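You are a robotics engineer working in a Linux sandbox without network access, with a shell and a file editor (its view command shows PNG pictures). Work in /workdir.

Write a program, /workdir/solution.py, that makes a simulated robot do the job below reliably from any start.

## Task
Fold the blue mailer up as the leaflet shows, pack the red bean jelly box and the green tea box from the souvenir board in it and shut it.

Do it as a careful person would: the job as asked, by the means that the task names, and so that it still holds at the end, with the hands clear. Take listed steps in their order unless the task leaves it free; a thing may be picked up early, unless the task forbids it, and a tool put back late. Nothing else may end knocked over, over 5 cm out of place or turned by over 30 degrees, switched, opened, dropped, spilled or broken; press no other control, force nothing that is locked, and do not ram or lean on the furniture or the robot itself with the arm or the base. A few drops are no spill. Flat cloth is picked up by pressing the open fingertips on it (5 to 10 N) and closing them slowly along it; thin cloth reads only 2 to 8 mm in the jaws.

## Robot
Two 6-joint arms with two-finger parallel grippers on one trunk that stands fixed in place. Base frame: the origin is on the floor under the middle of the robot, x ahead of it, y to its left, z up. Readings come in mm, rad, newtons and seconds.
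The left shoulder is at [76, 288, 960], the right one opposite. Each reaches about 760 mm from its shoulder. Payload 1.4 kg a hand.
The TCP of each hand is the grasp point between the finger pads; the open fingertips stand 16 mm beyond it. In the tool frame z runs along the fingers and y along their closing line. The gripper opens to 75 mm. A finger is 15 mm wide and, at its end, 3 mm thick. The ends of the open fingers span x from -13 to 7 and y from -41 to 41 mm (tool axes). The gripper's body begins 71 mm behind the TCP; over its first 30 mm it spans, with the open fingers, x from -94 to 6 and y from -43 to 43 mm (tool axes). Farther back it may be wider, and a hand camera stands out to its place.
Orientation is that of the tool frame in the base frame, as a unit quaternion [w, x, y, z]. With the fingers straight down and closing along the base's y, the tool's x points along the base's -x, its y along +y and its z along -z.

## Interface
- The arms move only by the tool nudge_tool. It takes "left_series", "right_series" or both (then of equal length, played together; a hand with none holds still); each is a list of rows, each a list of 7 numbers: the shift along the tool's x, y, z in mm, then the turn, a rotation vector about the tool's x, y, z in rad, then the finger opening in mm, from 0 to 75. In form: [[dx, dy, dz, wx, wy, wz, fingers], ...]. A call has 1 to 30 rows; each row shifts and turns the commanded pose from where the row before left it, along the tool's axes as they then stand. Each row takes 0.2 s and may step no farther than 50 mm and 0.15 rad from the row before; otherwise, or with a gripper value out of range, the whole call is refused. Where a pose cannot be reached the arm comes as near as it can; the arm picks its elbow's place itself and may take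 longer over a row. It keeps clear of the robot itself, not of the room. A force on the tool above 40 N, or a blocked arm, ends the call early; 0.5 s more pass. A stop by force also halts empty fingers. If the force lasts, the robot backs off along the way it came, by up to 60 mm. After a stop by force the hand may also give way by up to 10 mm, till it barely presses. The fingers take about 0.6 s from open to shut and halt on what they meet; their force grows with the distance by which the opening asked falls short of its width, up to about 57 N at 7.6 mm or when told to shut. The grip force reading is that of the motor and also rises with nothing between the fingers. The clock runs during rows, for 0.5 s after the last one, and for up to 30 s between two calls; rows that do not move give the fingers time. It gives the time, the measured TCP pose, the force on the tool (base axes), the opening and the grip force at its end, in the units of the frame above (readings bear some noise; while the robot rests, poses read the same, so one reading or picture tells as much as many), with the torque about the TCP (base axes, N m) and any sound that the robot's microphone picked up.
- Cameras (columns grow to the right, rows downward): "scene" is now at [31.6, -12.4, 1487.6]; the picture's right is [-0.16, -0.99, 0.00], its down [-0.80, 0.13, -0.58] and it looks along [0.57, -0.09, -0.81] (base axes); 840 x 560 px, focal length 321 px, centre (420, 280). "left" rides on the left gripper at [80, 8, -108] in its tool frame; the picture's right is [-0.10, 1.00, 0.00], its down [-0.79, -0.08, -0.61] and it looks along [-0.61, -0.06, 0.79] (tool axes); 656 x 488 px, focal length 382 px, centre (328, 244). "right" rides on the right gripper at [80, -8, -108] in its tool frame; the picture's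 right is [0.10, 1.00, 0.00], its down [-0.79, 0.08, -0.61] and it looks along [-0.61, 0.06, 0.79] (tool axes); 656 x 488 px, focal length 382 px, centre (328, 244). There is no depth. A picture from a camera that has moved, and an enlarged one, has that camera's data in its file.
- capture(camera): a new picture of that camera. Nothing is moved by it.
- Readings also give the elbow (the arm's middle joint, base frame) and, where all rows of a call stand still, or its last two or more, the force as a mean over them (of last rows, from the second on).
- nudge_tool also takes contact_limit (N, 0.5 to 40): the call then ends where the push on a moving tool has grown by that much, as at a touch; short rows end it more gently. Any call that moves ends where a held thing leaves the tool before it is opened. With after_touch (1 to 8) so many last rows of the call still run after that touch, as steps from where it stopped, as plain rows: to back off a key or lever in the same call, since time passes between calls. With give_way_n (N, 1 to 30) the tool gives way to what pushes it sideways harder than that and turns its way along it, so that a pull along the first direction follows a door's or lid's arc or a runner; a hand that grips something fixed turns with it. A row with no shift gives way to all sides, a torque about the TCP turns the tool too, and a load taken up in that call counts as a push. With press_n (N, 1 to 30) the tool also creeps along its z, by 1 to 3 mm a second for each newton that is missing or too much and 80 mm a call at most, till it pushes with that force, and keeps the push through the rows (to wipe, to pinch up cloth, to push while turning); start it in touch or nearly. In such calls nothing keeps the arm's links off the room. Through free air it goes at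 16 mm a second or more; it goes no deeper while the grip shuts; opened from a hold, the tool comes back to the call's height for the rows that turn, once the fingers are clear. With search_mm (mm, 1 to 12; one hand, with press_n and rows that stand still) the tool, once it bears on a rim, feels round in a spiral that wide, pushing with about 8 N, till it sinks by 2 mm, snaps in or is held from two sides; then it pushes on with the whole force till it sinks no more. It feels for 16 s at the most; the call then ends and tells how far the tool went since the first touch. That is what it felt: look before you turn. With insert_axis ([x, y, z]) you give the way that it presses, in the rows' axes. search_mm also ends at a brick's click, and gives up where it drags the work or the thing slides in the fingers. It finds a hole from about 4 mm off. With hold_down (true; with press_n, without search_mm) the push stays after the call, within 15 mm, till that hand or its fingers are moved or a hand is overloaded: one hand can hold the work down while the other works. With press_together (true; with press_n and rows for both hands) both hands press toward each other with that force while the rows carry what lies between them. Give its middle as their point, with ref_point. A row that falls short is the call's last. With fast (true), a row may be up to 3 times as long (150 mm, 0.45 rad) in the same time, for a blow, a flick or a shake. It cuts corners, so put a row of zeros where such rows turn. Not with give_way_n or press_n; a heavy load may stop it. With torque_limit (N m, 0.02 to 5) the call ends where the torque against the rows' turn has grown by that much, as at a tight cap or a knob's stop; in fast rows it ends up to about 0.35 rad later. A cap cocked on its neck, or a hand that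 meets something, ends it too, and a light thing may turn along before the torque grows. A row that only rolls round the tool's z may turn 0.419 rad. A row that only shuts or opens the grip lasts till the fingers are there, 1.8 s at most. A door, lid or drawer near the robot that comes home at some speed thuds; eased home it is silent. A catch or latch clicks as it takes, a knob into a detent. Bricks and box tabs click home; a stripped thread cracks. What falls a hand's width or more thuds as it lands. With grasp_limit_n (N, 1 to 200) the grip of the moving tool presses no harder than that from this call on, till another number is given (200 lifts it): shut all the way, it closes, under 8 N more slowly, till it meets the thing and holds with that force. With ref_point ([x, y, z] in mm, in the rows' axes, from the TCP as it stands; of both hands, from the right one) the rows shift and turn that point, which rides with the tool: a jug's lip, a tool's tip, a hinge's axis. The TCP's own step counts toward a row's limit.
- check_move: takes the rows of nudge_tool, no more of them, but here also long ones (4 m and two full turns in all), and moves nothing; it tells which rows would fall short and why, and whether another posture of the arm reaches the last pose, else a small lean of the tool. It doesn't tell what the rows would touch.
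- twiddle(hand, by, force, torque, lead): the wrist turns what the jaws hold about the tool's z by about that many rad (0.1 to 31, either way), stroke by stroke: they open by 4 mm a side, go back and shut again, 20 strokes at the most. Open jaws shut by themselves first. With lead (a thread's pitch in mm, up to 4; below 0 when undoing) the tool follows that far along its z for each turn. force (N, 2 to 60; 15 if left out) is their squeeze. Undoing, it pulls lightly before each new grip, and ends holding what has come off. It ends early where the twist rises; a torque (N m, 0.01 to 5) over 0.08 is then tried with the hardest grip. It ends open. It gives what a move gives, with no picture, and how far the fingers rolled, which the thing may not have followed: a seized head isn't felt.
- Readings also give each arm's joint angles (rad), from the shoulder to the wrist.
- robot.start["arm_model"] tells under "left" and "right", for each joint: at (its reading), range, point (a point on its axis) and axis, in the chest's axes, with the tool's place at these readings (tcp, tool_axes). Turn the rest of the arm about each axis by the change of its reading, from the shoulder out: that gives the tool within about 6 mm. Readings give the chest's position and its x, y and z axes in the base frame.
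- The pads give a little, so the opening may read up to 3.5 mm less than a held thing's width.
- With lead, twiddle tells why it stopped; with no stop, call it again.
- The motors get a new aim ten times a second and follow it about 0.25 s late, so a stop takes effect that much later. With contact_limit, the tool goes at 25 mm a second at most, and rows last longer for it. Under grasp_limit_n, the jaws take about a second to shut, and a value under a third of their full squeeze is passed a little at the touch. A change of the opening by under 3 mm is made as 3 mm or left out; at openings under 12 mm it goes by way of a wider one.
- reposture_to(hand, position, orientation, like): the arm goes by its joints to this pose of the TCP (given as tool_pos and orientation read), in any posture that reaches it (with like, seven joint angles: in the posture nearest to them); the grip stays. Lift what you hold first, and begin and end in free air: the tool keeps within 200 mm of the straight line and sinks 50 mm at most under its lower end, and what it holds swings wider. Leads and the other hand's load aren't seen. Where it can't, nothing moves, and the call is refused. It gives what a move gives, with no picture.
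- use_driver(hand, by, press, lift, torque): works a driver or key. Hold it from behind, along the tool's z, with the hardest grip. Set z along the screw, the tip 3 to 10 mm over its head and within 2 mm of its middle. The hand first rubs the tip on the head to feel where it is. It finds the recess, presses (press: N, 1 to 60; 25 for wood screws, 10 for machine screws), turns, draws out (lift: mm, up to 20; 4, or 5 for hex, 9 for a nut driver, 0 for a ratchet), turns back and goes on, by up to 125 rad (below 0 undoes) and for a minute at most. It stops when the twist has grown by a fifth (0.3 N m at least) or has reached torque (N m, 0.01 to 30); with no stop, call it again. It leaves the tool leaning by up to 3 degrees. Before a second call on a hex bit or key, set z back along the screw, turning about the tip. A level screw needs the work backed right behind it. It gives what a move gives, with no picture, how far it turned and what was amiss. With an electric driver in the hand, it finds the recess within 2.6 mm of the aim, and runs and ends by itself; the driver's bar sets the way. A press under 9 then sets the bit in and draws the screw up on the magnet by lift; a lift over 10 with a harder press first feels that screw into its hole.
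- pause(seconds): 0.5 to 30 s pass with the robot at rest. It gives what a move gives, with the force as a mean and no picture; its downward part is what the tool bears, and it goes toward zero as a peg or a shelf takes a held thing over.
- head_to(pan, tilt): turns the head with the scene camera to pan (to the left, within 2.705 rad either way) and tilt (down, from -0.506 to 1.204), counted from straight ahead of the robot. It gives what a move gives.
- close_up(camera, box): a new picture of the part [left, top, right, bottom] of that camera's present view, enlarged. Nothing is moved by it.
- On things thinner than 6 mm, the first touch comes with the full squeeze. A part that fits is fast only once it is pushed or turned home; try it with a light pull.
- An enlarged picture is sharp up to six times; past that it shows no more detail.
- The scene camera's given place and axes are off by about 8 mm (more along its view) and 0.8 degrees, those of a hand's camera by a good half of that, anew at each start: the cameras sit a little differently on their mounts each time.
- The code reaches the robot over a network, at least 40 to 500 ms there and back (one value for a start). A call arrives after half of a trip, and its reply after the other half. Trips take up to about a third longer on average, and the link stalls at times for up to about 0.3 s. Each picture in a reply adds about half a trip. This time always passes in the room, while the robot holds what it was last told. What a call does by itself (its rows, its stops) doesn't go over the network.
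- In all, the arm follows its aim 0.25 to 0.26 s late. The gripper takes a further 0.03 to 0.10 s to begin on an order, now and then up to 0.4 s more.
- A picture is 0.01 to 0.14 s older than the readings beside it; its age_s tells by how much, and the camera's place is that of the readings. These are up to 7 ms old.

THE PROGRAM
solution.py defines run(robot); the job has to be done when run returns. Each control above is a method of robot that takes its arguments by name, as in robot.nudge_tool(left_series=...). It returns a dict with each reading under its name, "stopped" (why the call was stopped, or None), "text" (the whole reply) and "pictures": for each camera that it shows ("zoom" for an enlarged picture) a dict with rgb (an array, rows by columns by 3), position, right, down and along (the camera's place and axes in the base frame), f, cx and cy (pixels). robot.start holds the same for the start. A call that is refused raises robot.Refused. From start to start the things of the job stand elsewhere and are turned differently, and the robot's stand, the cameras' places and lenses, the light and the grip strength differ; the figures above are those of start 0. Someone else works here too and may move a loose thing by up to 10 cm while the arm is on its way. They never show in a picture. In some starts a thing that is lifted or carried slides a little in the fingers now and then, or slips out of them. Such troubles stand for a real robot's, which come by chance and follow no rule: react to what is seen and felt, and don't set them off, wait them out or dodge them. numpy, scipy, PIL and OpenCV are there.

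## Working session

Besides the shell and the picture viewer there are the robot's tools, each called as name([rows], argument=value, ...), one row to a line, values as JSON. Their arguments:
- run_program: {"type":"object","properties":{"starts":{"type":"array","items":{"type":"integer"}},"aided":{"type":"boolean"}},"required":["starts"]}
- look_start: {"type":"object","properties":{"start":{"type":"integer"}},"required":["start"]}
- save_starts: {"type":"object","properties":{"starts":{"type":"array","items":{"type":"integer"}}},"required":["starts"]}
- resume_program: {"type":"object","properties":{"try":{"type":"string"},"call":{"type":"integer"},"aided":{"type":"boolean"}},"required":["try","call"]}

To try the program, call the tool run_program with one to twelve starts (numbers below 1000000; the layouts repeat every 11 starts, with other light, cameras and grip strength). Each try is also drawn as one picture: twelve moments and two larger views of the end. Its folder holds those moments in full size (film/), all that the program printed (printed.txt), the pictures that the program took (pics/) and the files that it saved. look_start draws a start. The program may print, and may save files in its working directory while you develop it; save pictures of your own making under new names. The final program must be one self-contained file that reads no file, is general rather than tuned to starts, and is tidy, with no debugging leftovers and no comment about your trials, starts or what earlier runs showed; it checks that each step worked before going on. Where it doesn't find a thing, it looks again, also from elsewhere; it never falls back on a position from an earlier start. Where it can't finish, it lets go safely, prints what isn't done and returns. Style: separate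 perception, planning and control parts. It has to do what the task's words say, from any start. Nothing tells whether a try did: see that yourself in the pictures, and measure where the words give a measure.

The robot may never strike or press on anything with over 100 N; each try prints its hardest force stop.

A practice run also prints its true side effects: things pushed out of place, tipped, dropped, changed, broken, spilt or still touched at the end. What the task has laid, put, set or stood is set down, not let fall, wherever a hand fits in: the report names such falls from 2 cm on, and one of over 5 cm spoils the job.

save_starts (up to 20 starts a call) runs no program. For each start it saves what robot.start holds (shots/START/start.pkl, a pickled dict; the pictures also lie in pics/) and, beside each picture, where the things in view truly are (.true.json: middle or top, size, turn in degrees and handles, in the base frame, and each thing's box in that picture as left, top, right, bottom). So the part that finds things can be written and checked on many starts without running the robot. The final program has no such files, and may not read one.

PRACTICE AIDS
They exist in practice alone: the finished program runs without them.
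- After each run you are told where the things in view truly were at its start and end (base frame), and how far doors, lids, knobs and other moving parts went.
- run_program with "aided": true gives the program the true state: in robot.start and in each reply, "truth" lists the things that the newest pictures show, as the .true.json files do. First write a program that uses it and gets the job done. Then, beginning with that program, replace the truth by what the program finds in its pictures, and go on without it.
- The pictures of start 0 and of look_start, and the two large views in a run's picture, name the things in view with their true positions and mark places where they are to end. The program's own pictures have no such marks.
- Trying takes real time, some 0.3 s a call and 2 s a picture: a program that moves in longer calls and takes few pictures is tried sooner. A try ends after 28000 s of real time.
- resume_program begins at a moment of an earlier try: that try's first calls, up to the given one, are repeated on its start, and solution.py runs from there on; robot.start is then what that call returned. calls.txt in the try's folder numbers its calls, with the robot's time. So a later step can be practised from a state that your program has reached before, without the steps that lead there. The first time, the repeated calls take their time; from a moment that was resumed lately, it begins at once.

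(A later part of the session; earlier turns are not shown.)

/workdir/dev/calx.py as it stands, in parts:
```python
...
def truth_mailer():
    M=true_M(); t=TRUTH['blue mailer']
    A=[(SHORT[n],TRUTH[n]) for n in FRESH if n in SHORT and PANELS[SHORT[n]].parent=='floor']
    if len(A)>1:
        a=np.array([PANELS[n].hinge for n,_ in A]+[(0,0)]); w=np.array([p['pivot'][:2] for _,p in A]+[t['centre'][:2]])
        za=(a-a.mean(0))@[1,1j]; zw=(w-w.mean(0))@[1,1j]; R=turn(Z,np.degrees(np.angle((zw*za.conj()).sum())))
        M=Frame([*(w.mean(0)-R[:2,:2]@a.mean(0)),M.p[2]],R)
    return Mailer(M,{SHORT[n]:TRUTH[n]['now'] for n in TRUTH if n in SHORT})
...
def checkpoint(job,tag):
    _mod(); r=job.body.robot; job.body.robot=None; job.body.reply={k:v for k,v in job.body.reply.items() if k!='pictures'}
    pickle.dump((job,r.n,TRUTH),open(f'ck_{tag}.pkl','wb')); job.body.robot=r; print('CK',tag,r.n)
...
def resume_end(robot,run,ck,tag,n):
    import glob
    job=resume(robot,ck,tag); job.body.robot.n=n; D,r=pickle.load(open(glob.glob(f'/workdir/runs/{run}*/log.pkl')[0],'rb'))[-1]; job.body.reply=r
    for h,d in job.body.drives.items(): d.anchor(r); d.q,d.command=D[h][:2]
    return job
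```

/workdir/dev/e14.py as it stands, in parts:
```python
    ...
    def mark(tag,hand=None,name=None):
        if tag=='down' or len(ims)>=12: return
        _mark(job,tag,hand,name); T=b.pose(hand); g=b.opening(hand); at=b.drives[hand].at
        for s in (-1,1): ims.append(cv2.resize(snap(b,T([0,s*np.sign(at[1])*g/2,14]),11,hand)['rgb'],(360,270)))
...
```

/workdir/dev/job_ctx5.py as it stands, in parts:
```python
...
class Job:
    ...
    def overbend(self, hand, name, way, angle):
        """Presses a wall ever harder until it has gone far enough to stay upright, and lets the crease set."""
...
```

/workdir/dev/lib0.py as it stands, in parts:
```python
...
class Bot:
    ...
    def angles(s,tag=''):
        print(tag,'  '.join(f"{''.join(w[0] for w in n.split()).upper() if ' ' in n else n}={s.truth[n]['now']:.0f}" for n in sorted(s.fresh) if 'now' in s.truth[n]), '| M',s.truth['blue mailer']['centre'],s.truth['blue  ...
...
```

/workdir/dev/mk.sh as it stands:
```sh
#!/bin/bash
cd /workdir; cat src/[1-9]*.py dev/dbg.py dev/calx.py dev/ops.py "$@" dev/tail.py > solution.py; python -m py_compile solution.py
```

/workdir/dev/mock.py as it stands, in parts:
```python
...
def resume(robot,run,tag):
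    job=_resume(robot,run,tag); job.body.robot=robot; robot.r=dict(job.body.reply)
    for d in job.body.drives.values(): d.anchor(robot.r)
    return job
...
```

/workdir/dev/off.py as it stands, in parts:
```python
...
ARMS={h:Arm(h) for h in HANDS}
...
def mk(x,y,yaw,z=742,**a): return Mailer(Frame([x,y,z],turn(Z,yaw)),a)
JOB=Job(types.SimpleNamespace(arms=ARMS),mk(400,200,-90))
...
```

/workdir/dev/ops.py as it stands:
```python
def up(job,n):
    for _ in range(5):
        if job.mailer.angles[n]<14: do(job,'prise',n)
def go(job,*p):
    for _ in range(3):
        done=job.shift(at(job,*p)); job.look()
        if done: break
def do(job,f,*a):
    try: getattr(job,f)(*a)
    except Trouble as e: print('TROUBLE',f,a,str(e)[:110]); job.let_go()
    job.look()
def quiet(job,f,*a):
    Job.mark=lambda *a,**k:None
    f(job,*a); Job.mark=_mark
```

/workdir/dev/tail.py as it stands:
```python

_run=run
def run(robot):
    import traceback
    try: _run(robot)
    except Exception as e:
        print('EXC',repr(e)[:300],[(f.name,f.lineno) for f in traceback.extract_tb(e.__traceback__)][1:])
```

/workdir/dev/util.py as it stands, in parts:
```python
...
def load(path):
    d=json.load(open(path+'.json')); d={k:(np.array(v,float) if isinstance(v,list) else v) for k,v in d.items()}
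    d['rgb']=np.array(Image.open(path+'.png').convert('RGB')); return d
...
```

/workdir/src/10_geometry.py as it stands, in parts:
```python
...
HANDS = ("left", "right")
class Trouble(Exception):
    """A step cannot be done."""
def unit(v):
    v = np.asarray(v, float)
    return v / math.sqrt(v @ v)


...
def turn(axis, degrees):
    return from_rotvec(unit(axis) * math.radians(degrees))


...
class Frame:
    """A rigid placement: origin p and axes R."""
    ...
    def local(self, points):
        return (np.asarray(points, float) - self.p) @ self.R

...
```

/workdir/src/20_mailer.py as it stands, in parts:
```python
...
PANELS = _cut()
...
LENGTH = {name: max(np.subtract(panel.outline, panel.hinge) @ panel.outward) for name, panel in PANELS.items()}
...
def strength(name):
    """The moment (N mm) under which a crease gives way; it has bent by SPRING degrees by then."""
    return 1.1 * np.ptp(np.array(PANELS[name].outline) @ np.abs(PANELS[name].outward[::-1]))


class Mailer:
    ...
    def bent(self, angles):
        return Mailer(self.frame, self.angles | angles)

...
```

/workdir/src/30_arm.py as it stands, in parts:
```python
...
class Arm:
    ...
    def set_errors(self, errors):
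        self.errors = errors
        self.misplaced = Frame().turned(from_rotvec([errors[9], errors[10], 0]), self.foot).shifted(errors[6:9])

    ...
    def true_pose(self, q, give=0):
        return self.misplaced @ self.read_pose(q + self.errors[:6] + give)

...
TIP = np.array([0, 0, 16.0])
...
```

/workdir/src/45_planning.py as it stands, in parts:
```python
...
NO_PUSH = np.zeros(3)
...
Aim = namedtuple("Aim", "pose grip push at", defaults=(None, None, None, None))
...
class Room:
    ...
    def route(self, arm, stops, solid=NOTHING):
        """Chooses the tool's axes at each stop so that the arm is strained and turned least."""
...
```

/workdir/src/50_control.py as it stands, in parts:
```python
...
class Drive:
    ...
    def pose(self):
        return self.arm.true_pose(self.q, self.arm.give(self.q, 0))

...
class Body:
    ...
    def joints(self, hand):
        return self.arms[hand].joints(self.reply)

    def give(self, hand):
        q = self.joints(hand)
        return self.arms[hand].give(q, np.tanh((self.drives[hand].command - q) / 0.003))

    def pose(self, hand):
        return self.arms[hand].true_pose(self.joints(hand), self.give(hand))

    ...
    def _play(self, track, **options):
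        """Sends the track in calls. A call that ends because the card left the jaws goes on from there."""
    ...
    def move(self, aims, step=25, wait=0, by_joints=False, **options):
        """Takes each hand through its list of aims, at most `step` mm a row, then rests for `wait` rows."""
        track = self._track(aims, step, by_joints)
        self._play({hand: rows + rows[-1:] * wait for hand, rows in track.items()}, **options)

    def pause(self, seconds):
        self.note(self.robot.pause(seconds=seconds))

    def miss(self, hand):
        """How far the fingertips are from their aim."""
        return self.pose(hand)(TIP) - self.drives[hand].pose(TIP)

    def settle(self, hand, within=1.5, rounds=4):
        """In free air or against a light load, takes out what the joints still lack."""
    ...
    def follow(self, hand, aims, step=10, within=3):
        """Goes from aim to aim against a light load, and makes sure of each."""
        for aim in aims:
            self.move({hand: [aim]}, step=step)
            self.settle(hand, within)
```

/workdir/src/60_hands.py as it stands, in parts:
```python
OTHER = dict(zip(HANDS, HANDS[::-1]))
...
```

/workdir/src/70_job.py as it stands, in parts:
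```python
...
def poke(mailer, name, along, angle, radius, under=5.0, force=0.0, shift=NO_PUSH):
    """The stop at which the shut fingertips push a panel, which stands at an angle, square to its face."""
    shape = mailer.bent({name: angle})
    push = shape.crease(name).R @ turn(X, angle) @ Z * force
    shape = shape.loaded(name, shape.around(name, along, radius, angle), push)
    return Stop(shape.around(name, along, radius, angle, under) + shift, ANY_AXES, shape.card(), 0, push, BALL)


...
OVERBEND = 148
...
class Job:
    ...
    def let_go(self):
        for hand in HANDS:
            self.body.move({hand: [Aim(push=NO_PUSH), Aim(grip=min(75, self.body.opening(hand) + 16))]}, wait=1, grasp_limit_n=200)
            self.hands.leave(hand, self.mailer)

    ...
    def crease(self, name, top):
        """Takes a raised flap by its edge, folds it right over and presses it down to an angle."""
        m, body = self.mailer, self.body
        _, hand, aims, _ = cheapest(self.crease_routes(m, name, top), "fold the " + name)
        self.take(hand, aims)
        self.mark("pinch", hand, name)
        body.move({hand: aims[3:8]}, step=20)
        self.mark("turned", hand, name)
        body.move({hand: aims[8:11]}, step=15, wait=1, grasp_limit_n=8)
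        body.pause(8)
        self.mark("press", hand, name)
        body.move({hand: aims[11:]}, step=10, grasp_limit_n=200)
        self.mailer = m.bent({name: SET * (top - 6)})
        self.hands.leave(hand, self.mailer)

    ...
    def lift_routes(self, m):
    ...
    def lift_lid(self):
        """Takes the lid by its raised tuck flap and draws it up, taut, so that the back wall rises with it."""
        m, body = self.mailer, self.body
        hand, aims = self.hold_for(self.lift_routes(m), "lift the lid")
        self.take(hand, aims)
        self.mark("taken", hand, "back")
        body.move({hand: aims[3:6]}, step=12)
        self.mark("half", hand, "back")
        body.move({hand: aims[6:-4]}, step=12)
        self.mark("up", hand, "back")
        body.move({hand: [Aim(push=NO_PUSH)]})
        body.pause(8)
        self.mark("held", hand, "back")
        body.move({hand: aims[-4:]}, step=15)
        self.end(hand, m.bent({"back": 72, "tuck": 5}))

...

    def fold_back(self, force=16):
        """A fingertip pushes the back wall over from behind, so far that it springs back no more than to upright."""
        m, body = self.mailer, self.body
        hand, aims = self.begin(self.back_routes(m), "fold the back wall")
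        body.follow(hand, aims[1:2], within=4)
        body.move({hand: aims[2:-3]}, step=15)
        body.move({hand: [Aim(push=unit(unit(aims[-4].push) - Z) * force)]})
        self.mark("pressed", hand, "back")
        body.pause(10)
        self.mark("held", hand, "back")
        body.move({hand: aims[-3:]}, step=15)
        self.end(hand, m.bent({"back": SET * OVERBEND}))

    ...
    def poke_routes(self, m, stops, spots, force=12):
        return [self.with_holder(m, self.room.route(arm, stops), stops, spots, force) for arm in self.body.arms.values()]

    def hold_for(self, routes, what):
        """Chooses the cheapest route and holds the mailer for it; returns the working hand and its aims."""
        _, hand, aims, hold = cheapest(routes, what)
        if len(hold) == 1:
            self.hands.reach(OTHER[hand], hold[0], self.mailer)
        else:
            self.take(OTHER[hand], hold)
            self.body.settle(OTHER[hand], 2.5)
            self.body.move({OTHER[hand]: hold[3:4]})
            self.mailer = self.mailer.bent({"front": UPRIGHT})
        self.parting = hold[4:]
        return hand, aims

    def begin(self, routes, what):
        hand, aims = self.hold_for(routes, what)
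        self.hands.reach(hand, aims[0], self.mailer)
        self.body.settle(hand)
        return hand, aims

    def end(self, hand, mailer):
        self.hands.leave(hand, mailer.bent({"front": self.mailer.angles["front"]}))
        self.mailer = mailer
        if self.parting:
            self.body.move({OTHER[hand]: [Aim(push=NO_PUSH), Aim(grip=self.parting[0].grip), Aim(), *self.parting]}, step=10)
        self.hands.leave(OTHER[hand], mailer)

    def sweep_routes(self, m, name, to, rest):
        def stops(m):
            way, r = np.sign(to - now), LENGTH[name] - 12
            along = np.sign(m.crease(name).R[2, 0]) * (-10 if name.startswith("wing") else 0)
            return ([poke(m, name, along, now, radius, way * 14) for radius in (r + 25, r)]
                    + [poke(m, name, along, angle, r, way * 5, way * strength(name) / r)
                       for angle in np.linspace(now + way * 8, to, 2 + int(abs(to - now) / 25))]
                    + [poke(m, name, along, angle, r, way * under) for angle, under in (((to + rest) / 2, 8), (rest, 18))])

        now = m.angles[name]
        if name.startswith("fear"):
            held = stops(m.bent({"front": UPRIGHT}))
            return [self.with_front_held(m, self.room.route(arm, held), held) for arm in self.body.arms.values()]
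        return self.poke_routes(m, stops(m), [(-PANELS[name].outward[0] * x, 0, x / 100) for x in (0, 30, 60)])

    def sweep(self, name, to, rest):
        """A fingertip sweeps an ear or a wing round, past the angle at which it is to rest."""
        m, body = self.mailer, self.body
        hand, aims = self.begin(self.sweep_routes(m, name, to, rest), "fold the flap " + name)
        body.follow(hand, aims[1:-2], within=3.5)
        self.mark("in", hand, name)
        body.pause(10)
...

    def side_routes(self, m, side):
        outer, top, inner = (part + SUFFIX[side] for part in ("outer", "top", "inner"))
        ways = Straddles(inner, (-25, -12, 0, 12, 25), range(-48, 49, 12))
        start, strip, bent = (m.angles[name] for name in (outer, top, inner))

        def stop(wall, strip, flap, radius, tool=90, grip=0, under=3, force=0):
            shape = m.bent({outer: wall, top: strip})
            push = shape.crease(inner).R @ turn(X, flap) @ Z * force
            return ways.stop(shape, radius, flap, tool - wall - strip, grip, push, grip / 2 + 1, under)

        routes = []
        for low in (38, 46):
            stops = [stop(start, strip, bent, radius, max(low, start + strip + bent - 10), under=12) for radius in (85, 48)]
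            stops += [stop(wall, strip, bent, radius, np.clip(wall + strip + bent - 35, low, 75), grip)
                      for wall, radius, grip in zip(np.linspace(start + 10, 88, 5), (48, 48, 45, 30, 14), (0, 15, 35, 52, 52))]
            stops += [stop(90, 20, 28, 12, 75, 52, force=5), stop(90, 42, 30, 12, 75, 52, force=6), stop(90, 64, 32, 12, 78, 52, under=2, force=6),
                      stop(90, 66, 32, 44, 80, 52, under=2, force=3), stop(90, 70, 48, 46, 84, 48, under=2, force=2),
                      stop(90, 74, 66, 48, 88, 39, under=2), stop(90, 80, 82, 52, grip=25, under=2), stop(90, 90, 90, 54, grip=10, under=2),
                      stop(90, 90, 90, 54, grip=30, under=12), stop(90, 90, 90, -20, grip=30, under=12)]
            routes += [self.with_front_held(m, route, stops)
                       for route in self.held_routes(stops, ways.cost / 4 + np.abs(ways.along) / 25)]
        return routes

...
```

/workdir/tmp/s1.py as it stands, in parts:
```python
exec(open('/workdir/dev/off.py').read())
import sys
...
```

```bash
cd /workdir && cat > tmp/a.py <<'E'
exec(open('/workdir/dev/off.py').read())
for h,e in pickle.load(open('/workdir/dev/cal_10.pkl','rb')).items(): ARMS[h].set_errors(e)
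L=pickle.load(open(glob.glob('/workdir/runs/066*')[0]+'/log.pkl','rb'))
for k,(D,r) in enumerate(L):
    if r.get('truth') and k>85:
        t={x['name'].replace('blue mailer ',''):x for x in r['truth']}
        if 'blue mailer' not in t: continue
        M=t['blue mailer']; F=Frame(np.array(M['centre'])-[0,0,1.5],turn(Z,M['yaw'])); s=''
        for h in HANDS:
            a=ARMS[h]; q,c,push=D[h]; j=a.joints(r); P=lambda q,hd=0: a.true_pose(q,a.give(q,hd))(TIP)
            s+=f" {h[0]} loc {F.local(P(j,np.tanh((c-j)/.003)))} miss {P(j,np.tanh((c-j)/.003))-P(q)}"
        print(k,M['centre'],M['yaw'],s)
E
python tmp/a.py
```

```text
86 [402.0, 242.0, 747.0] -87.0  l loc [-119.3   49.5   26.3] miss [3.8 0.4 0.8] r loc [ 2.9 -1.6  0.8] miss [-0.9  3.7 -3. ]
87 [402.0, 242.0, 747.0] -87.0  l loc [-119.8   48.7   27.4] miss [3.  0.9 1.9] r loc [ 2.9 -1.6  0.8] miss [-0.9  3.7 -3. ]
88 [402.0, 242.0, 747.0] -87.0  l loc [-120.7   48.8   27.5] miss [3.1 1.8 2. ] r loc [ 2.9 -1.6  0.8] miss [-0.9  3.7 -3. ]
89 [402.0, 242.0, 747.0] -87.0  l loc [-121.    48.1   26.9] miss [2.3 2.1 1.4] r loc [ 2.9 -1.6  0.8] miss [-0.9  3.7 -3. ]
90 [402.0, 242.0, 747.0] -87.0  l loc [-120.7   48.2   27.3] miss [15.9  8.8  1.6] r loc [ 2.6 -1.4  1.2] miss [-0.7  4.1 -2.7]
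91 [402.0, 242.0, 747.0] -87.0  l loc [-120.2   47.    27.5] miss [14.8  8.3  1.8] r loc [ 2.6 -1.4  1.2] miss [-0.7  4.1 -2.7]
92 [402.0, 242.0, 747.0] -87.0  l loc [-119.8   46.    26.5] miss [13.8  7.8  0.8] r loc [ 2.6 -1.4  1.2] miss [-0.7  4.1 -2.7]
93 [402.0, 242.0, 747.0] -87.0  l loc [-119.9   45.8   26.1] miss [13.6  7.8  0.4] r loc [ 2.6 -1.4  1.2] miss [-0.7  4.1 -2.7]
94 [402.0, 242.0, 747.0] -87.0  l loc [-119.8   45.8   25.4] miss [13.6  7.8 -0.3] r loc [ 2.6 -1.4  1.2] miss [-0.7  4.1 -2.7]
95 [402.0, 242.0, 748.0] -87.0  l loc [-121.9   49.8   27.1] miss [26.5 21.2  1.9] r loc [ 3.2 -1.2 -0.1] miss [-0.5  3.5 -3. ]
96 [402.0, 242.0, 748.0] -87.0  l loc [-120.9   49.4   27.3] miss [26.1 20.2  2. ] r loc [ 3.2 -1.2 -0.1] miss [-0.5  3.5 -3. ]
97 [402.0, 242.0, 748.0] -87.0  l loc [-120.1   47.5   26. ] miss [24.3 19.3  0.7] r loc [ 3.2 -1.2 -0.1] miss [-0.5  3.5 -3. ]
98 [402.0, 242.0, 748.0] -87.0  l loc [-119.7   48.3   26.2] miss [25.1 18.9  1. ] r loc [ 2.8 -1.   1.1] miss [-0.3  3.9 -1.8]
99 [402.0, 242.0, 748.0] -87.0  l loc [-118.9   46.4   25.5] miss [23.3 18.1  0.2] r loc [ 2.8 -1.   1.1] miss [-0.3  3.9 -1.8]
100 [402.0, 242.0, 748.0] -87.0  l loc [-115.3   49.4   26.9] miss [31.2 29.1  0.8] r loc [ 2.8 -1.   1.1] miss [-0.3  3.9 -1.8]
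101 [402.0, 242.0, 748.0] -87.0  l loc [-115.2   50.3   27.1] miss [32.1 29.   1. ] r loc [ 2.8 -1.   1.1] miss [-0.3  3.9 -1.8]
102 [402.0, 242.0, 748.0] -87.0  l loc [-114.    49.5   26.6] miss [31.4 27.8  0.5] r loc [ 2.8 -1.   1.1] miss [-0.3  3.9 -1.8]
103 [402.0, 242.0, 748.0] -87.0  l loc [-112.5   49.1   25.7] miss [31.  26.2 -0.4] r loc [ 3.1 -0.7  1.1] miss [ 0.   3.7 -1.8]
104 [402.0, 242.0, 748.0] -87.0  l loc [-113.3   48.9   25.7] miss [30.8 27.  -0.5] r loc [ 3.1 -0.7  1.1] miss [ 0.   3.7 -1.8]
105 [403.0, 241.0, 748.0] -87.0  l loc [-111.6   50.5   26.8] miss [32.6 39.8 -0. ] r loc [ 2.4 -1.4  1. ] miss [ 0.3  3.3 -1.9]
106 [403.0, 241.0, 748.0] -87.0  l loc [-110.7   50.3   26.9] miss [32.4 38.9  0. ] r loc [ 2.9 -1.5  0.7] miss [ 0.2  2.8 -2.2]
107 [403.0, 240.0, 749.0] -87.0  l loc [-110.8   49.9   26.1] miss [32.  37.9  0.3] r loc [ 2.4 -1.4  0.3] miss [ 0.3  2.3 -1.6]
108 [403.0, 240.0, 749.0] -87.0  l loc [-110.5   49.1   25.6] miss [31.3 37.6 -0.3] r loc [ 2.6 -1.1  0.3] miss [ 0.6  2.1 -1.6]
109 [403.0, 240.0, 749.0] -87.0  l loc [-110.5   49.1   25.6] miss [31.3 37.6 -0.3] r loc [ 2.6 -1.1  0.3] miss [ 0.6  2.1 -1.6]
110 [412.0, 228.0, 749.0] -87.0  l loc [-110.2   49.1   26.6] miss [33.7 39.4  0.5] r loc [ 1.6 -1.   1.1] miss [ 9.6 -8.9 -0.7]
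111 [412.0, 228.0, 749.0] -87.0  l loc [-110.2   48.3   26. ] miss [33.  39.4 -0.1] r loc [ 1.9 -1.2  0.8] miss [ 9.4 -9.2 -1. ]
112 [412.0, 228.0, 749.0] -87.0  l loc [-110.2   48.4   26. ] miss [33.1 39.4 -0.1] r loc [ 1.9 -1.2  0.8] miss [ 9.4 -9.2 -1. ]
113 [412.0, 228.0, 749.0] -87.0  l loc [-110.    48.    25.9] miss [32.7 39.2 -0.1] r loc [ 1.9 -1.2  0.8] miss [ 9.4 -9.2 -1. ]
114 [412.0, 228.0, 749.0] -87.0  l loc [-109.2   48.    25.9] miss [32.8 38.5 -0.1] r loc [ 2.  -1.1  0.9] miss [ 9.6 -9.3 -1. ]
115 [414.0, 226.0, 749.0] -88.0  l loc [-109.9   55.1   29.3] miss [32.  47.8  3.3] r loc [ 1.1 -2.2  0.6] miss [ 10.4 -10.4  -1.2]
116 [414.0, 226.0, 749.0] -88.0  l loc [-109.2   55.4   29.4] miss [32.3 47.   3.4] r loc [ 1.1 -2.2  0.6] miss [ 10.4 -10.4  -1.2]
117 [414.0, 226.0, 749.0] -88.0  l loc [-109.    55.3   28.7] miss [32.2 46.8  2.8] r loc [ 1.1 -2.2  0.6] miss [ 10.4 -10.4  -1.2]
118 [414.0, 226.0, 749.0] -88.0  l loc [-108.1   56.    29.1] miss [32.9 46.   3.1] r loc [ 1.7 -2.1  0.4] miss [ 10.5 -11.   -1.5]
119 [414.0, 226.0, 749.0] -88.0  l loc [-108.    55.6   28.8] miss [32.5 45.8  2.9] r loc [ 1.7 -2.1  0.4] miss [ 10.5 -11.   -1.5]
120 [414.0, 225.0, 749.0] -88.0  l loc [-108.6   55.8   29. ] miss [32.7 45.4  3. ] r loc [ 0.9 -1.7  0.4] miss [ 10.8 -11.2  -1.5]
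121 [403.0, 232.0, 750.0] -80.0  l loc [-103.3   54.1   31.2] miss [23.9  2.   6.6] r loc [ 1.2 -0.7  0.7] miss [ 1.1 -4.5 -0.1]
122 [394.0, 239.0, 748.0] -71.0  l loc [-99.9  49.8  41.4] miss [ 8.5 -4.5 -8.3] r loc [ 2.6 -0.3  1.1] miss [-6.9  1.2 -1.8]
123 [381.0, 220.0, 747.0] -62.0  l loc [-96.3  56.   41.8] miss [-14.9 -22.8  -8.9] r loc [ 9.6 19.8 24.4] miss [-0.7 -1.9 -6.6]
124 [381.0, 219.0, 747.0] -61.0  l loc [-279.9   42.6  218. ] miss [ 1.5  0.3 -2.5] r loc [ 9.1 20.1 24.4] miss [-0.7 -1.9 -6.6]
125 [381.0, 219.0, 747.0] -61.0  l loc [-279.9   42.6  218. ] miss [ 1.5  0.3 -2.5] r loc [ 548.7 -276.3  192. ] miss [-0.4 -1.1 -0.2]
126 [381.0, 219.0, 747.0] -61.0  l loc [-280.5   42.4  218. ] miss [ 1.1  0.8 -2.5] r loc [ 567.7 -430.4  221.1] miss [-2.1 -0.5 -1. ]
127 [381.0, 219.0, 747.0] -61.0  l loc [-280.5   41.1  218.6] miss [-0.1  0.2 -1.9] r loc [ 567.1 -431.7  221.1] miss [-3.5 -0.6 -1. ]
128 [381.0, 219.0, 747.0] -61.0  l loc [-285.8   25.6  243.3] miss [ 1.  -0.5 -1.7] r loc [ 567.1 -431.7  221.1] miss [-3.5 -0.6 -1. ]
129 [381.0, 219.0, 747.0] -61.0  l loc [-285.7   25.3  243.5] miss [ 0.8 -0.6 -1.4] r loc [ 567.  -431.5  221.1] miss [-3.3 -0.4 -1. ]
130 [381.0, 219.0, 747.0] -61.0  l loc [-285.7   25.3  243.5] miss [ 0.8 -0.6 -1.4] r loc [ 551.  -424.2  246.2] miss [-1.6  0.1 -0.5]
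131 [381.0, 219.0, 747.0] -61.0  l loc [-281.    40.5  217. ] miss [-0.9  0.2 -3.5] r loc [ 551.  -424.2  246.2] miss [-1.6  0.1 -0.5]
132 [381.0, 219.0, 747.0] -61.0  l loc [-281.    40.5  217. ] miss [-0.9  0.2 -3.5] r loc [ 567.4 -429.   220.5] miss [-1.   0.5 -1.6]
133 [381.0, 219.0, 747.0] -61.0  l loc [-281.    40.5  217. ] miss [-0.9  0.2 -3.5] r loc [  75.1 -103.1   69. ] miss [ 1.2 -0.6  0.2]
134 [381.0, 219.0, 747.0] -61.0  l loc [-281.    40.5  217. ] miss [-0.9  0.2 -3.5] r loc [  51.6 -101.5   49.5] miss [ 0.7 -0.4 -0.2]
135 [381.0, 219.0, 747.0] -61.0  l loc [-281.    40.5  217. ] miss [-0.9  0.2 -3.5] r loc [  21.2 -100.6   22. ] miss [-0.4 -1.6 -1.7]
136 [381.0, 220.0, 747.0] -62.0  l loc [-280.7   35.1  217. ] miss [-0.9  0.2 -3.5] r loc [ 20.5 -97.2  26.5] miss [1.1 3.1 2.8]
137 [381.0, 231.0, 748.0] -60.0  l loc [-269.8   39.4  216. ] miss [-0.9  0.2 -3.5] r loc [ 21.4 -62.4  52. ] miss [-1.9  8.4 11.6]
138 [382.0, 231.0, 748.0] -60.0  l loc [-270.3   38.5  216. ] miss [-0.9  0.2 -3.5] r loc [ 21.8 -63.   50.1] miss [-1.2  7.8  9.7]
139 [382.0, 231.0, 748.0] -60.0  l loc [-270.3   38.5  216. ] miss [-0.9  0.2 -3.5] r loc [ 21.9 -63.4  50. ] miss [-1.5  7.5  9.6]
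140 [381.0, 230.0, 747.0] -61.0  l loc [-271.3   35.1  217. ] miss [-0.9  0.2 -3.5] r loc [ 22.2 -62.4  50.5] miss [-2.3  7.5  9. ]
141 [381.0, 230.0, 747.0] -61.0  l loc [-271.3   35.1  217. ] miss [-0.9  0.2 -3.5] r loc [ 22.7 -62.2  50.3] miss [-1.9  7.2  8.9]
142 [381.0, 230.0, 747.0] -61.0  l loc [-271.3   35.1  217. ] miss [-0.9  0.2 -3.5] r loc [ 23.2 -61.9  47.1] miss [-1.6  6.7  5.6]
143 [381.0, 230.0, 747.0] -61.0  l loc [-154.5  -61.4   48.2] miss [ 0.4  0.  -1.4] r loc [ 23.2 -61.9  47.1] miss [-1.6  6.7  5.6]
144 [381.0, 230.0, 747.0] -61.0  l loc [-145.9  -78.1   21.3] miss [-1.8 -1.2 -3.2] r loc [ 23.2 -61.9  47.1] miss [-1.6  6.7  5.6]
145 [381.0, 230.0, 747.0] -61.0  l loc [-146.2  -78.1   21.8] miss [-2.  -1.  -2.8] r loc [ 23.2 -61.9  47.1] miss [-1.6  6.7  5.6]
146 [381.0, 230.0, 747.0] -61.0  l loc [-146.7  -73.7   25.7] miss [1.6 1.7 1.2] r loc [ 23.2 -61.9  47.1] miss [-1.6  6.7  5.6]
147 [381.0, 230.0, 747.0] -61.0  l loc [-146.4  -74.2   25.3] miss [1.4 1.1 0.7] r loc [ 23.2 -61.9  47.1] miss [-1.6  6.7  5.6]
148 [381.0, 230.0, 747.0] -61.0  l loc [-145.2  -78.3   23.8] miss [-1.7 -1.9 -0.8] r loc [ 23.2 -61.9  47.1] miss [-1.6  6.7  5.6]
149 [381.0, 230.0, 747.0] -61.0  l loc [-120.3  -77.6   24.9] miss [-1.  -1.4  0.3] r loc [ 23.2 -61.9  47.1] miss [-1.6  6.7  5.6]
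150 [381.0, 230.0, 747.0] -61.0  l loc [-119.6  -58.3   27.5] miss [ 1.8 -0.1  2.3] r loc [ 23.2 -61.9  47.1] miss [-1.6  6.7  5.6]
151 [381.0, 230.0, 747.0] -61.0  l loc [-116.4  -48.4   27.4] miss [-1.7 -2.3  2.3] r loc [ 23.2 -61.9  47.1] miss [-1.6  6.7  5.6]
152 [381.0, 230.0, 747.0] -61.0  l loc [-116.4  -47.7   26.7] miss [-1.  -2.   1.6] r loc [ 23.1 -61.5  47.2] miss [-1.3  7.1  5.8]
153 [381.0, 230.0, 747.0] -61.0  l loc [-110.1  -40.    24.6] miss [-5.5 -2.9 -0.7] r loc [ 23.1 -61.5  47.2] miss [-1.3  7.1  5.8]
154 [381.0, 230.0, 747.0] -61.0  l loc [-110.1  -37.6   25.2] miss [-3.4 -1.7 -0.1] r loc [ 23.1 -61.5  47.2] miss [-1.4  7.   5.8]
155 [382.0, 230.0, 747.0] -61.0  l loc [-111.3  -33.1   24.7] miss [ 0.9  1.5 -0.6] r loc [ 22.6 -62.4  47.2] miss [-1.4  7.   5.8]
156 [382.0, 230.0, 747.0] -61.0  l loc [-99.9 -18.4  25.2] miss [ 6.4  4.6 -0.7] r loc [ 22.6 -62.4  47.2] miss [-1.4  7.   5.8]
157 [382.0, 230.0, 747.0] -61.0  l loc [-99.7 -18.3  25.7] miss [ 6.5  4.5 -0.1] r loc [ 22.6 -62.4  47.2] miss [-1.4  7.   5.8]
158 [382.0, 230.0, 747.0] -61.0  l loc [-99.3 -23.3  26.5] miss [2.3 1.7 0.6] r loc [ 22.6 -62.4  47.2] miss [-1.4  7.   5.8]
159 [382.0, 230.0, 747.0] -61.0  l loc [-84.6 -21.1  26.7] miss [1.2 0.1 0.1] r loc [ 22.6 -62.4  47.2] miss [-1.4  7.   5.8]
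160 [382.0, 230.0, 747.0] -61.0  l loc [-69.1 -22.5  29.9] miss [ 1.6 -0.9  2.6] r loc [ 22.6 -62.4  47.2] miss [-1.4  7.   5.8]
161 [382.0, 230.0, 747.0] -61.0  l loc [-56.2 -34.8  27.3] miss [-4.4 -2.9 -0.5] r loc [ 22.5 -62.5  47.3] miss [-1.5  7.1  5.9]
162 [382.0, 230.0, 747.0] -61.0  l loc [-56.9 -32.8  27.1] miss [-3.  -1.3 -0.7] r loc [ 22.5 -62.5  47.3] miss [-1.5  7.1  5.9]
163 [382.0, 230.0, 747.0] -61.0  l loc [-44.3 -39.3  28.4] miss [ 1.2 -0.6  0.7] r loc [ 22.5 -62.5  47.3] miss [-1.5  7.1  5.9]
164 [382.0, 230.0, 747.0] -61.0  l loc [-44.2 -38.4  28.6] miss [ 2.  -0.2  0.8] r loc [ 22.5 -62.5  47.3] miss [-1.5  7.1  5.9]
165 [382.0, 230.0, 747.0] -61.0  l loc [-96.8 -19.5  28.4] miss [2.8 0.7 1.5] r loc [ 22.5 -62.7  46.8] miss [-1.7  6.9  5.4]
166 [382.0, 230.0, 747.0] -61.0  l loc [-111.3  -20.9   56.6] miss [3.4 0.6 3.7] r loc [ 22.5 -62.7  46.8] miss [-1.7  6.9  5.4]
167 [383.0, 215.0, 747.0] -59.0  l loc [-125.9   -8.9   57. ] miss [4.2 1.7 4.1] r loc [  57.6 -103.1   35.5] miss [ -4.9 -19.3 -24.8]
168 [383.0, 215.0, 747.0] -59.0  l loc [-125.9   -8.9   57. ] miss [4.2 1.7 4.1] r loc [  79.  -107.4   55.7] miss [ -7.  -18.9 -23.8]
169 [383.0, 215.0, 747.0] -59.0  l loc [-283.6   51.7  219.5] miss [ 0.2  0.6 -0.9] r loc [  79.2 -108.    55.6] miss [ -7.5 -19.3 -24. ]
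170 [383.0, 215.0, 747.0] -59.0  l loc [-283.6   52.2  219.5] miss [ 0.6  0.9 -1. ] r loc [ 547.4 -448.8  221.9] miss [-1.7  0.4 -0.2]
171 [383.0, 215.0, 747.0] -59.0  l loc [-34.6 -74.6  99.9] miss [ 0.1  1.7 -0.8] r loc [ 547.7 -449.6  221.9] miss [-2.2 -0.3 -0.2]
172 [383.0, 215.0, 747.0] -59.0  l loc [-49.5 -98.9  53.6] miss [-2.6  2.  -4.2] r loc [ 547.7 -449.6  221.9] miss [-2.2 -0.3 -0.2]
173 [383.0, 215.0, 747.0] -59.0  l loc [-48.5 -98.9  55.4] miss [-2.1  1.1 -2.4] r loc [ 547.7 -449.6  221.9] miss [-2.2 -0.3 -0.2]
174 [383.0, 215.0, 747.0] -59.0  l loc [-46.2 -97.   58.4] miss [0.7 0.1 0.6] r loc [ 547.7 -449.6  221.9] miss [-2.2 -0.3 -0.2]
175 [383.0, 215.0, 747.0] -59.0  l loc [-17.5 -92.1  28.9] miss [ 4. -1.  2.] r loc [ 547.7 -449.6  221.9] miss [-2.2 -0.3 -0.2]
176 [385.0, 216.0, 747.0] -60.0  l loc [-14.8 -93.4  29.6] miss [ 5.7 -1.5  2.7] r loc [ 555.3 -442.2  221.9] miss [-2.2 -0.3 -0.2]
177 [399.0, 210.0, 749.0] -61.0  l loc [-14.5 -62.9  50.3] miss [ 14.4 -10.1  11.7] r loc [ 550.9 -441.8  219.9] miss [-2.2 -0.3 -0.2]
178 [398.0, 210.0, 749.0] -61.0  l loc [-14.8 -61.4  50.5] miss [14.6 -9.2 11.9] r loc [ 551.4 -440.9  219.9] miss [-2.2 -0.3 -0.2]
179 [398.0, 210.0, 748.0] -60.0  l loc [-16.2 -62.3  50.7] miss [13.4 -9.4 11.1] r loc [ 543.6 -450.5  220.9] miss [-2.2 -0.3 -0.2]
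180 [398.0, 210.0, 748.0] -60.0  l loc [-17.3 -62.2  49.8] miss [12.9 -8.5 10.2] r loc [ 543.6 -450.5  220.9] miss [-2.2 -0.3 -0.2]
181 [398.0, 210.0, 747.0] -60.0  l loc [-18.1 -62.7  49.5] miss [12.1 -8.1  8.8] r loc [ 543.6 -450.5  221.9] miss [-2.2 -0.3 -0.2]
182 [398.0, 210.0, 747.0] -60.0  l loc [-19.5 -62.   47.9] miss [11.8 -6.6  7.3] r loc [ 543.6 -450.5  221.9] miss [-2.2 -0.3 -0.2]
183 [398.0, 210.0, 747.0] -60.0  l loc [-19.5 -61.2  47.9] miss [12.6 -6.2  7.3] r loc [158.4 -81.4  49.9] miss [ 0.3 -0.6 -1.1]
184 [398.0, 210.0, 747.0] -60.0  l loc [-19.5 -61.2  47.9] miss [12.6 -6.2  7.3] r loc [144.5 -81.1  22.2] miss [-0.3 -2.2 -2.8]
185 [398.0, 210.0, 747.0] -60.0  l loc [-19.5 -61.2  47.9] miss [12.6 -6.2  7.3] r loc [142.6 -81.4  22. ] miss [-1.5 -0.7 -3. ]
186 [398.0, 210.0, 747.0] -60.0  l loc [-19.5 -61.2  47.9] miss [12.6 -6.2  7.3] r loc [142.1 -81.4  24.5] miss [-1.7 -0.2 -0.5]
187 [398.0, 210.0, 747.0] -60.0  l loc [-19.5 -61.2  47.9] miss [12.6 -6.2  7.3] r loc [142.7 -80.   24.6] miss [-0.2 -0.1 -0.5]
188 [398.0, 210.0, 747.0] -60.0  l loc [-19.5 -61.2  47.9] miss [12.6 -6.2  7.3] r loc [118.9 -80.   25. ] miss [ 0.7 -0.9  0. ]
189 [398.0, 210.0, 747.0] -60.0  l loc [-19.5 -61.2  47.9] miss [12.6 -6.2  7.3] r loc [119.  -60.3  34.1] miss [3.8 0.9 8.6]
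190 [398.0, 210.0, 747.0] -60.0  l loc [-19.5 -61.2  47.9] miss [12.6 -6.2  7.3] r loc [117.8 -60.5  31.5] miss [3.  1.8 6.1]
191 [398.0, 210.0, 747.0] -60.0  l loc [-19.5 -61.2  47.9] miss [12.6 -6.2  7.3] r loc [117.7 -60.7  32.1] miss [2.8 1.8 6.6]
192 [398.0, 210.0, 747.0] -60.0  l loc [-19.5 -61.2  47.9] miss [12.6 -6.2  7.3] r loc [117.2 -59.8  31.3] miss [3.4 2.7 5.8]
193 [398.0, 210.0, 747.0] -60.0  l loc [-19.5 -61.2  47.9] miss [12.6 -6.2  7.3] r loc [116.8 -60.8  30.8] miss [2.2 2.5 5.3]
194 [398.0, 210.0, 747.0] -60.0  l loc [-19.5 -61.2  47.9] miss [12.6 -6.2  7.3] r loc [115.3 -54.1  31.3] miss [-3.4 -2.5  6. ]
195 [398.0, 210.0, 747.0] -60.0  l loc [-19.  -60.5  48.4] miss [13.4 -6.3  7.8] r loc [114.5 -56.2  13.1] miss [ -5.6  -2.8 -12.3]
196 [398.0, 210.0, 747.0] -60.0  l loc [-19.  -60.5  48.4] miss [13.4 -6.3  7.8] r loc [114.6 -53.3  13. ] miss [ -3.   -1.5 -12.4]
197 [398.0, 210.0, 747.0] -60.0  l loc [-19.  -60.5  48.4] miss [13.4 -6.3  7.8] r loc [114.9 -52.3  15. ] miss [ -2.   -1.3 -10.3]
198 [398.0, 211.0, 747.0] -60.0  l loc [-18.1 -61.   48.4] miss [13.4 -6.3  7.8] r loc [117.1 -51.6  25.3] miss [-0.2 -1.8 -0. ]
199 [398.0, 211.0, 747.0] -60.0  l loc [-18.1 -61.   48.4] miss [13.4 -6.3  7.8] r loc [110.3 -45.2  27.9] miss [-4.7 -5.4  2.3]
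200 [398.0, 211.0, 747.0] -60.0  l loc [-18.1 -61.   48.4] miss [13.4 -6.3  7.8] r loc [107.8 -40.3  27.8] miss [-1.7 -0.8  2.2]
201 [398.0, 211.0, 747.0] -60.0  l loc [-18.1 -61.   48.4] miss [13.4 -6.3  7.8] r loc [ 96.2 -27.2  30.2] miss [2.3 1.6 4. ]
202 [398.0, 211.0, 747.0] -60.0  l loc [-18.1 -61.   48.4] miss [13.4 -6.3  7.8] r loc [ 94.8 -24.2  28.5] miss [4.3 4.3 2.4]
203 [398.0, 211.0, 747.0] -60.0  l loc [-18.1 -61.   48.4] miss [13.4 -6.3  7.8] r loc [ 94.4 -26.1  28.2] miss [2.5 3.7 2. ]
204 [398.0, 211.0, 747.0] -60.0  l loc [-18.1 -61.   48.4] miss [13.4 -6.3  7.8] r loc [ 95.9 -30.5  24.7] miss [-0.7  0.2 -1.4]
205 [398.0, 211.0, 747.0] -60.0  l loc [-18.1 -61.   48.4] miss [13.4 -6.3  7.8] r loc [ 82.2 -27.   25.8] miss [-0.8 -0.2 -1.1]
206 [398.0, 211.0, 747.0] -60.0  l loc [-18.4 -61.3  48.2] miss [13.  -6.2  7.5] r loc [ 67.  -30.5  22.3] miss [-3.  -0.6 -5.2]
207 [398.0, 211.0, 747.0] -60.0  l loc [-18.4 -61.3  48.2] miss [13.  -6.2  7.5] r loc [ 67.  -30.4  22.3] miss [-3.  -0.5 -5.2]
208 [398.0, 211.0, 747.0] -60.0  l loc [-18.4 -61.3  48.2] miss [13.  -6.2  7.5] r loc [ 67.2 -27.4  29. ] miss [-0.2  0.8  1.4]
209 [398.0, 211.0, 747.0] -60.0  l loc [-18.4 -61.3  48.2] miss [13.  -6.2  7.5] r loc [ 55.  -34.3  28.4] miss [-0.3 -0.6  0.6]
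210 [398.0, 211.0, 747.0] -60.0  l loc [-18.4 -61.3  48.2] miss [13.  -6.2  7.5] r loc [ 47.2 -40.6  29.7] miss [ 4.7 -0.8  2.3]
211 [398.0, 211.0, 747.0] -60.0  l loc [-18.4 -61.3  48.2] miss [13.  -6.2  7.5] r loc [ 46.7 -40.7  29.5] miss [ 4.3 -0.5  2.2]
212 [398.0, 211.0, 747.0] -60.0  l loc [-18.4 -61.3  48.2] miss [13.  -6.2  7.5] r loc [ 45.  -41.4  29.1] miss [2.8 0.7 1.7]
213 [398.0, 211.0, 747.0] -60.0  l loc [-18.2 -61.6  48.3] miss [12.8 -6.5  7.7] r loc [ 45.3 -41.8  28.7] miss [2.6 0.1 1.3]
214 [398.0, 211.0, 747.0] -60.0  l loc [-18.2 -61.6  48.3] miss [12.8 -6.5  7.7] r loc [ 94.5 -28.9  29.3] miss [-2.8 -0.3  2.4]
215 [398.0, 211.0, 747.0] -60.0  l loc [-18.2 -61.6  48.3] miss [12.8 -6.5  7.7] r loc [110.3 -31.6  51.7] miss [-3.2 -1.6 -1.1]
216 [390.0, 220.0, 747.0] -59.0  l loc [ -62.1 -101.9   52.2] miss [-13.5  11.  -12.3] r loc [121.8 -31.2  51.5] miss [-3.1 -1.8 -1.4]
217 [390.0, 220.0, 747.0] -59.0  l loc [-70.7 -89.4  77.2] miss [-13.9   8.3 -11.5] r loc [121.8 -31.2  51.5] miss [-3.1 -1.8 -1.4]
218 [390.0, 220.0, 747.0] -59.0  l loc [-282.8   42.7  217.7] miss [-0.2  0.3 -2.8] r loc [121.8 -31.2  51.5] miss [-3.1 -1.8 -1.4]
219 [390.0, 220.0, 747.0] -59.0  l loc [-283.    43.2  217.9] miss [ 0.2  0.7 -2.6] r loc [ 549.  -457.4  221.2] miss [-1.2 -0.4 -0.8]
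```

```bash
cd /workdir && cp src/70_job.py dev/job_ctx7c.py && python - <<'E'
import re
s=open('src/70_job.py').read()
s=s.replace('''        body.move({hand: aims[8:11]}, step=15, wait=1, grasp_limit_n=8)
        body.pause(8)
''','''        body.move({hand: aims[8:11]}, step=15, wait=1, grasp_limit_n=8)
        self.overbend(hand, name, -Z, 1.5) if name == "front" else body.pause(8)
''')
s=s.replace('''    def fold_back(self, force=16):''','''    def overbend(self, hand, name, way, under):
        """Presses a wall, whose ears by now bear on the side panels, just so far over and keeps it there for a while."""
        body, force, held = self.body, 8, 0
        while held < 5:
            body.move({hand: [Aim(push=way * force)]}, wait=5)
            _, y, z = self.mailer.crease(name).local(body.pose(hand)(body.drives[hand].at))
            lack = OVERBEND - math.degrees(math.atan2(z, y) + under / math.hypot(y, z))
            self.mark("%.0f N %.0f" % (force, OVERBEND - lack), hand, name)
            held += lack < 2.5 or force == 19 or held > 0
            force = min(19, force + np.clip(lack - 1, -4, 2.5))

    def fold_back(self):''')
s=s.replace('''        body.move({hand: [Aim(push=unit(unit(aims[-4].push) - Z) * force)]})
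        self.mark("pressed", hand, "back")
        body.pause(10)
        self.mark("held", hand, "back")
''','''        self.overbend(hand, "back", unit(unit(aims[-4].push) - Z), 4)
''')
s=s.replace('''            self.body.settle(OTHER[hand], 2.5)
''','')
s=s.replace('''            self.body.move({OTHER[hand]: [Aim(push=NO_PUSH), Aim(grip=self.parting[0].grip), Aim(), *self.parting]}, step=10)
''','''            self.body.relax(OTHER[hand])
            self.body.move({OTHER[hand]: [Aim(grip=self.parting[0].grip), Aim(), *self.parting]}, step=10)
''')
s=s.replace('''            self.body.move({hand: [Aim(push=NO_PUSH), Aim(grip=min(75''','''            self.body.relax(hand)
            self.body.move({hand: [Aim(grip=min(75''')
a=s.index('    def sweep_routes'); b=s.index('    def side_routes')
s=s[:a]+'''    def sweep_routes(self, m, name, to, rest):
        now, r = m.angles[name], LENGTH[name] - 10
        way, up = np.sign(to - now), np.sign(m.crease(name).R[2, 0])
        stops = [poke(m, name, -14 * up, now, radius, way * 14) for radius in (r + 25, r)]
        stops += [poke(m, name, up * np.interp(angle, (0, 90), (-13, -6)), angle, r, way * 5, way * strength(name) / r)
                  for angle in np.linspace(now + way * 8, to, 2 + int(abs(to - now) / 25))]
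        stops += [poke(m, name, 0, angle, r, way * under) for angle, under in (((to + rest) / 2, 8), (rest, 18))]
        return self.poke_routes(m, stops, [(-PANELS[name].outward[0] * x, 0, x / 100) for x in (0, 30, 60)], 15)

    def sweep(self, name, to, rest):
        """A fingertip sweeps an ear or a wing round, past the angle at which it is to rest."""
        m, body = self.mailer, self.body
        hand, aims = self.begin(self.sweep_routes(m, name, to, rest), "fold the flap " + name)
        for aim in aims[1:-2]:
            body.follow(hand, [aim], within=4)
            self.mark("s", hand, name)
        body.pause(8)
        body.move({hand: aims[-2:]}, step=10)
        self.end(hand, m.bent({name: rest}))

'''+s[b:]
open('src/70_job.py','w').write(s)
s=open('src/50_control.py').read()
s=s.replace('''            self.settle(hand, within)
''','''            self.settle(hand, within, 2)
            if np.linalg.norm(self.miss(hand)) > within + 12:
                raise Trouble("the %s hand is held up" % hand)

    def relax(self, hand):
        """The hand stays where it is, and stops pushing."""
        drive = self.drives[hand]
        drive.q, drive.heading, drive.trim = self.joints(hand), np.zeros(6), np.zeros(6)
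        self._play({hand: [(drive.q, drive.grip, NO_PUSH, drive.at)]})
''')
open('src/50_control.py','w').write(s)
E
cat > dev/e27.py <<'E'
def run(robot):
    job=resume(robot,'066','a')
    do(job,'crease','front',146); checkpoint(job,'f')
    quiet(job,do,'lift_lid')
    assert job.mailer.angles['back']>30
    do(job,'fold_back'); checkpoint(job,'b')
    assert job.mailer.angles['back']>75
    quiet(job,go,375,235,-90); checkpoint(job,'c')
    do(job,'sweep','bearL',142,85)
    for n in ('bearR','fearL','fearR'): quiet(job,do,'sweep',n,142,85)
    checkpoint(job,'d')
E
python dev/mock.py dev/e27.py 10
```

```text
start 10 [fold the front: l0] TROUBLE lift_lid () no way was found to lift the lid
EXC AssertionError() [('run', 5)]
27 calls 46s cpu 2
```

```bash
cd /workdir && cat > tmp/a.py <<'E'
exec(open('/workdir/dev/off.py').read())
wh=Job.with_holder
def spy(self,m,route,stops,spots,force=12):
    if not math.isfinite(route.cost): return route
    S=[(x,y,0) for x in (-140,-110,-75,-40,0,40,75,110,140) for y in (-30,0,25)]
    print(route.hand[0],round(route.cost,1),' '.join(f"{x},{y}:{c-route.cost:.0f}" for x,y,_ in S if math.isfinite(c:=wh(self,m,route,stops,[(x,y,0)],force).cost)))
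    return route
Job.with_holder=spy
JOB.lift_routes(mk(398,219,-26,front=86,tuck=21,innerL=22,innerR=22))
E
OMP_NUM_THREADS=1 python tmp/a.py
```

```text
l 3.7 140,-30:1 140,0:13
l 5.7 140,-30:1 140,0:5
l 7.8 140,-30:1 140,0:5
```

```bash
cd /workdir && cat > dev/e27.py <<'E'
def run(robot):
    job=resume(robot,'066','a')
    quiet(job,do,'lift_lid')
    assert job.mailer.angles['back']>30
    do(job,'crease','front',146); checkpoint(job,'f')
    do(job,'fold_back'); checkpoint(job,'b')
    assert job.mailer.angles['back']>75
    quiet(job,go,375,235,-90); checkpoint(job,'c')
    do(job,'sweep','bearL',142,85)
    for n in ('bearR','fearL','fearR'): quiet(job,do,'sweep',n,142,85)
    checkpoint(job,'d')
E
sed -i 's/"back": 72, "tuck": 5/"back": 66, "tuck": 5/' src/70_job.py; python dev/mock.py dev/e27.py 10
```

```text
start 10 [lift the lid: l6] [fold the front: l4] [fold the back wall: l6] [move the mailer: l7] [fold the flap bearL: l2] [fold the flap bearR: r3] [fold the flap fearL: l0] [fold the flap fearR: r0] ok 183 calls 401s cpu 10
```

```bash
cd /workdir && dev/mk.sh dev/e27.py
```

```text
(no output)
```

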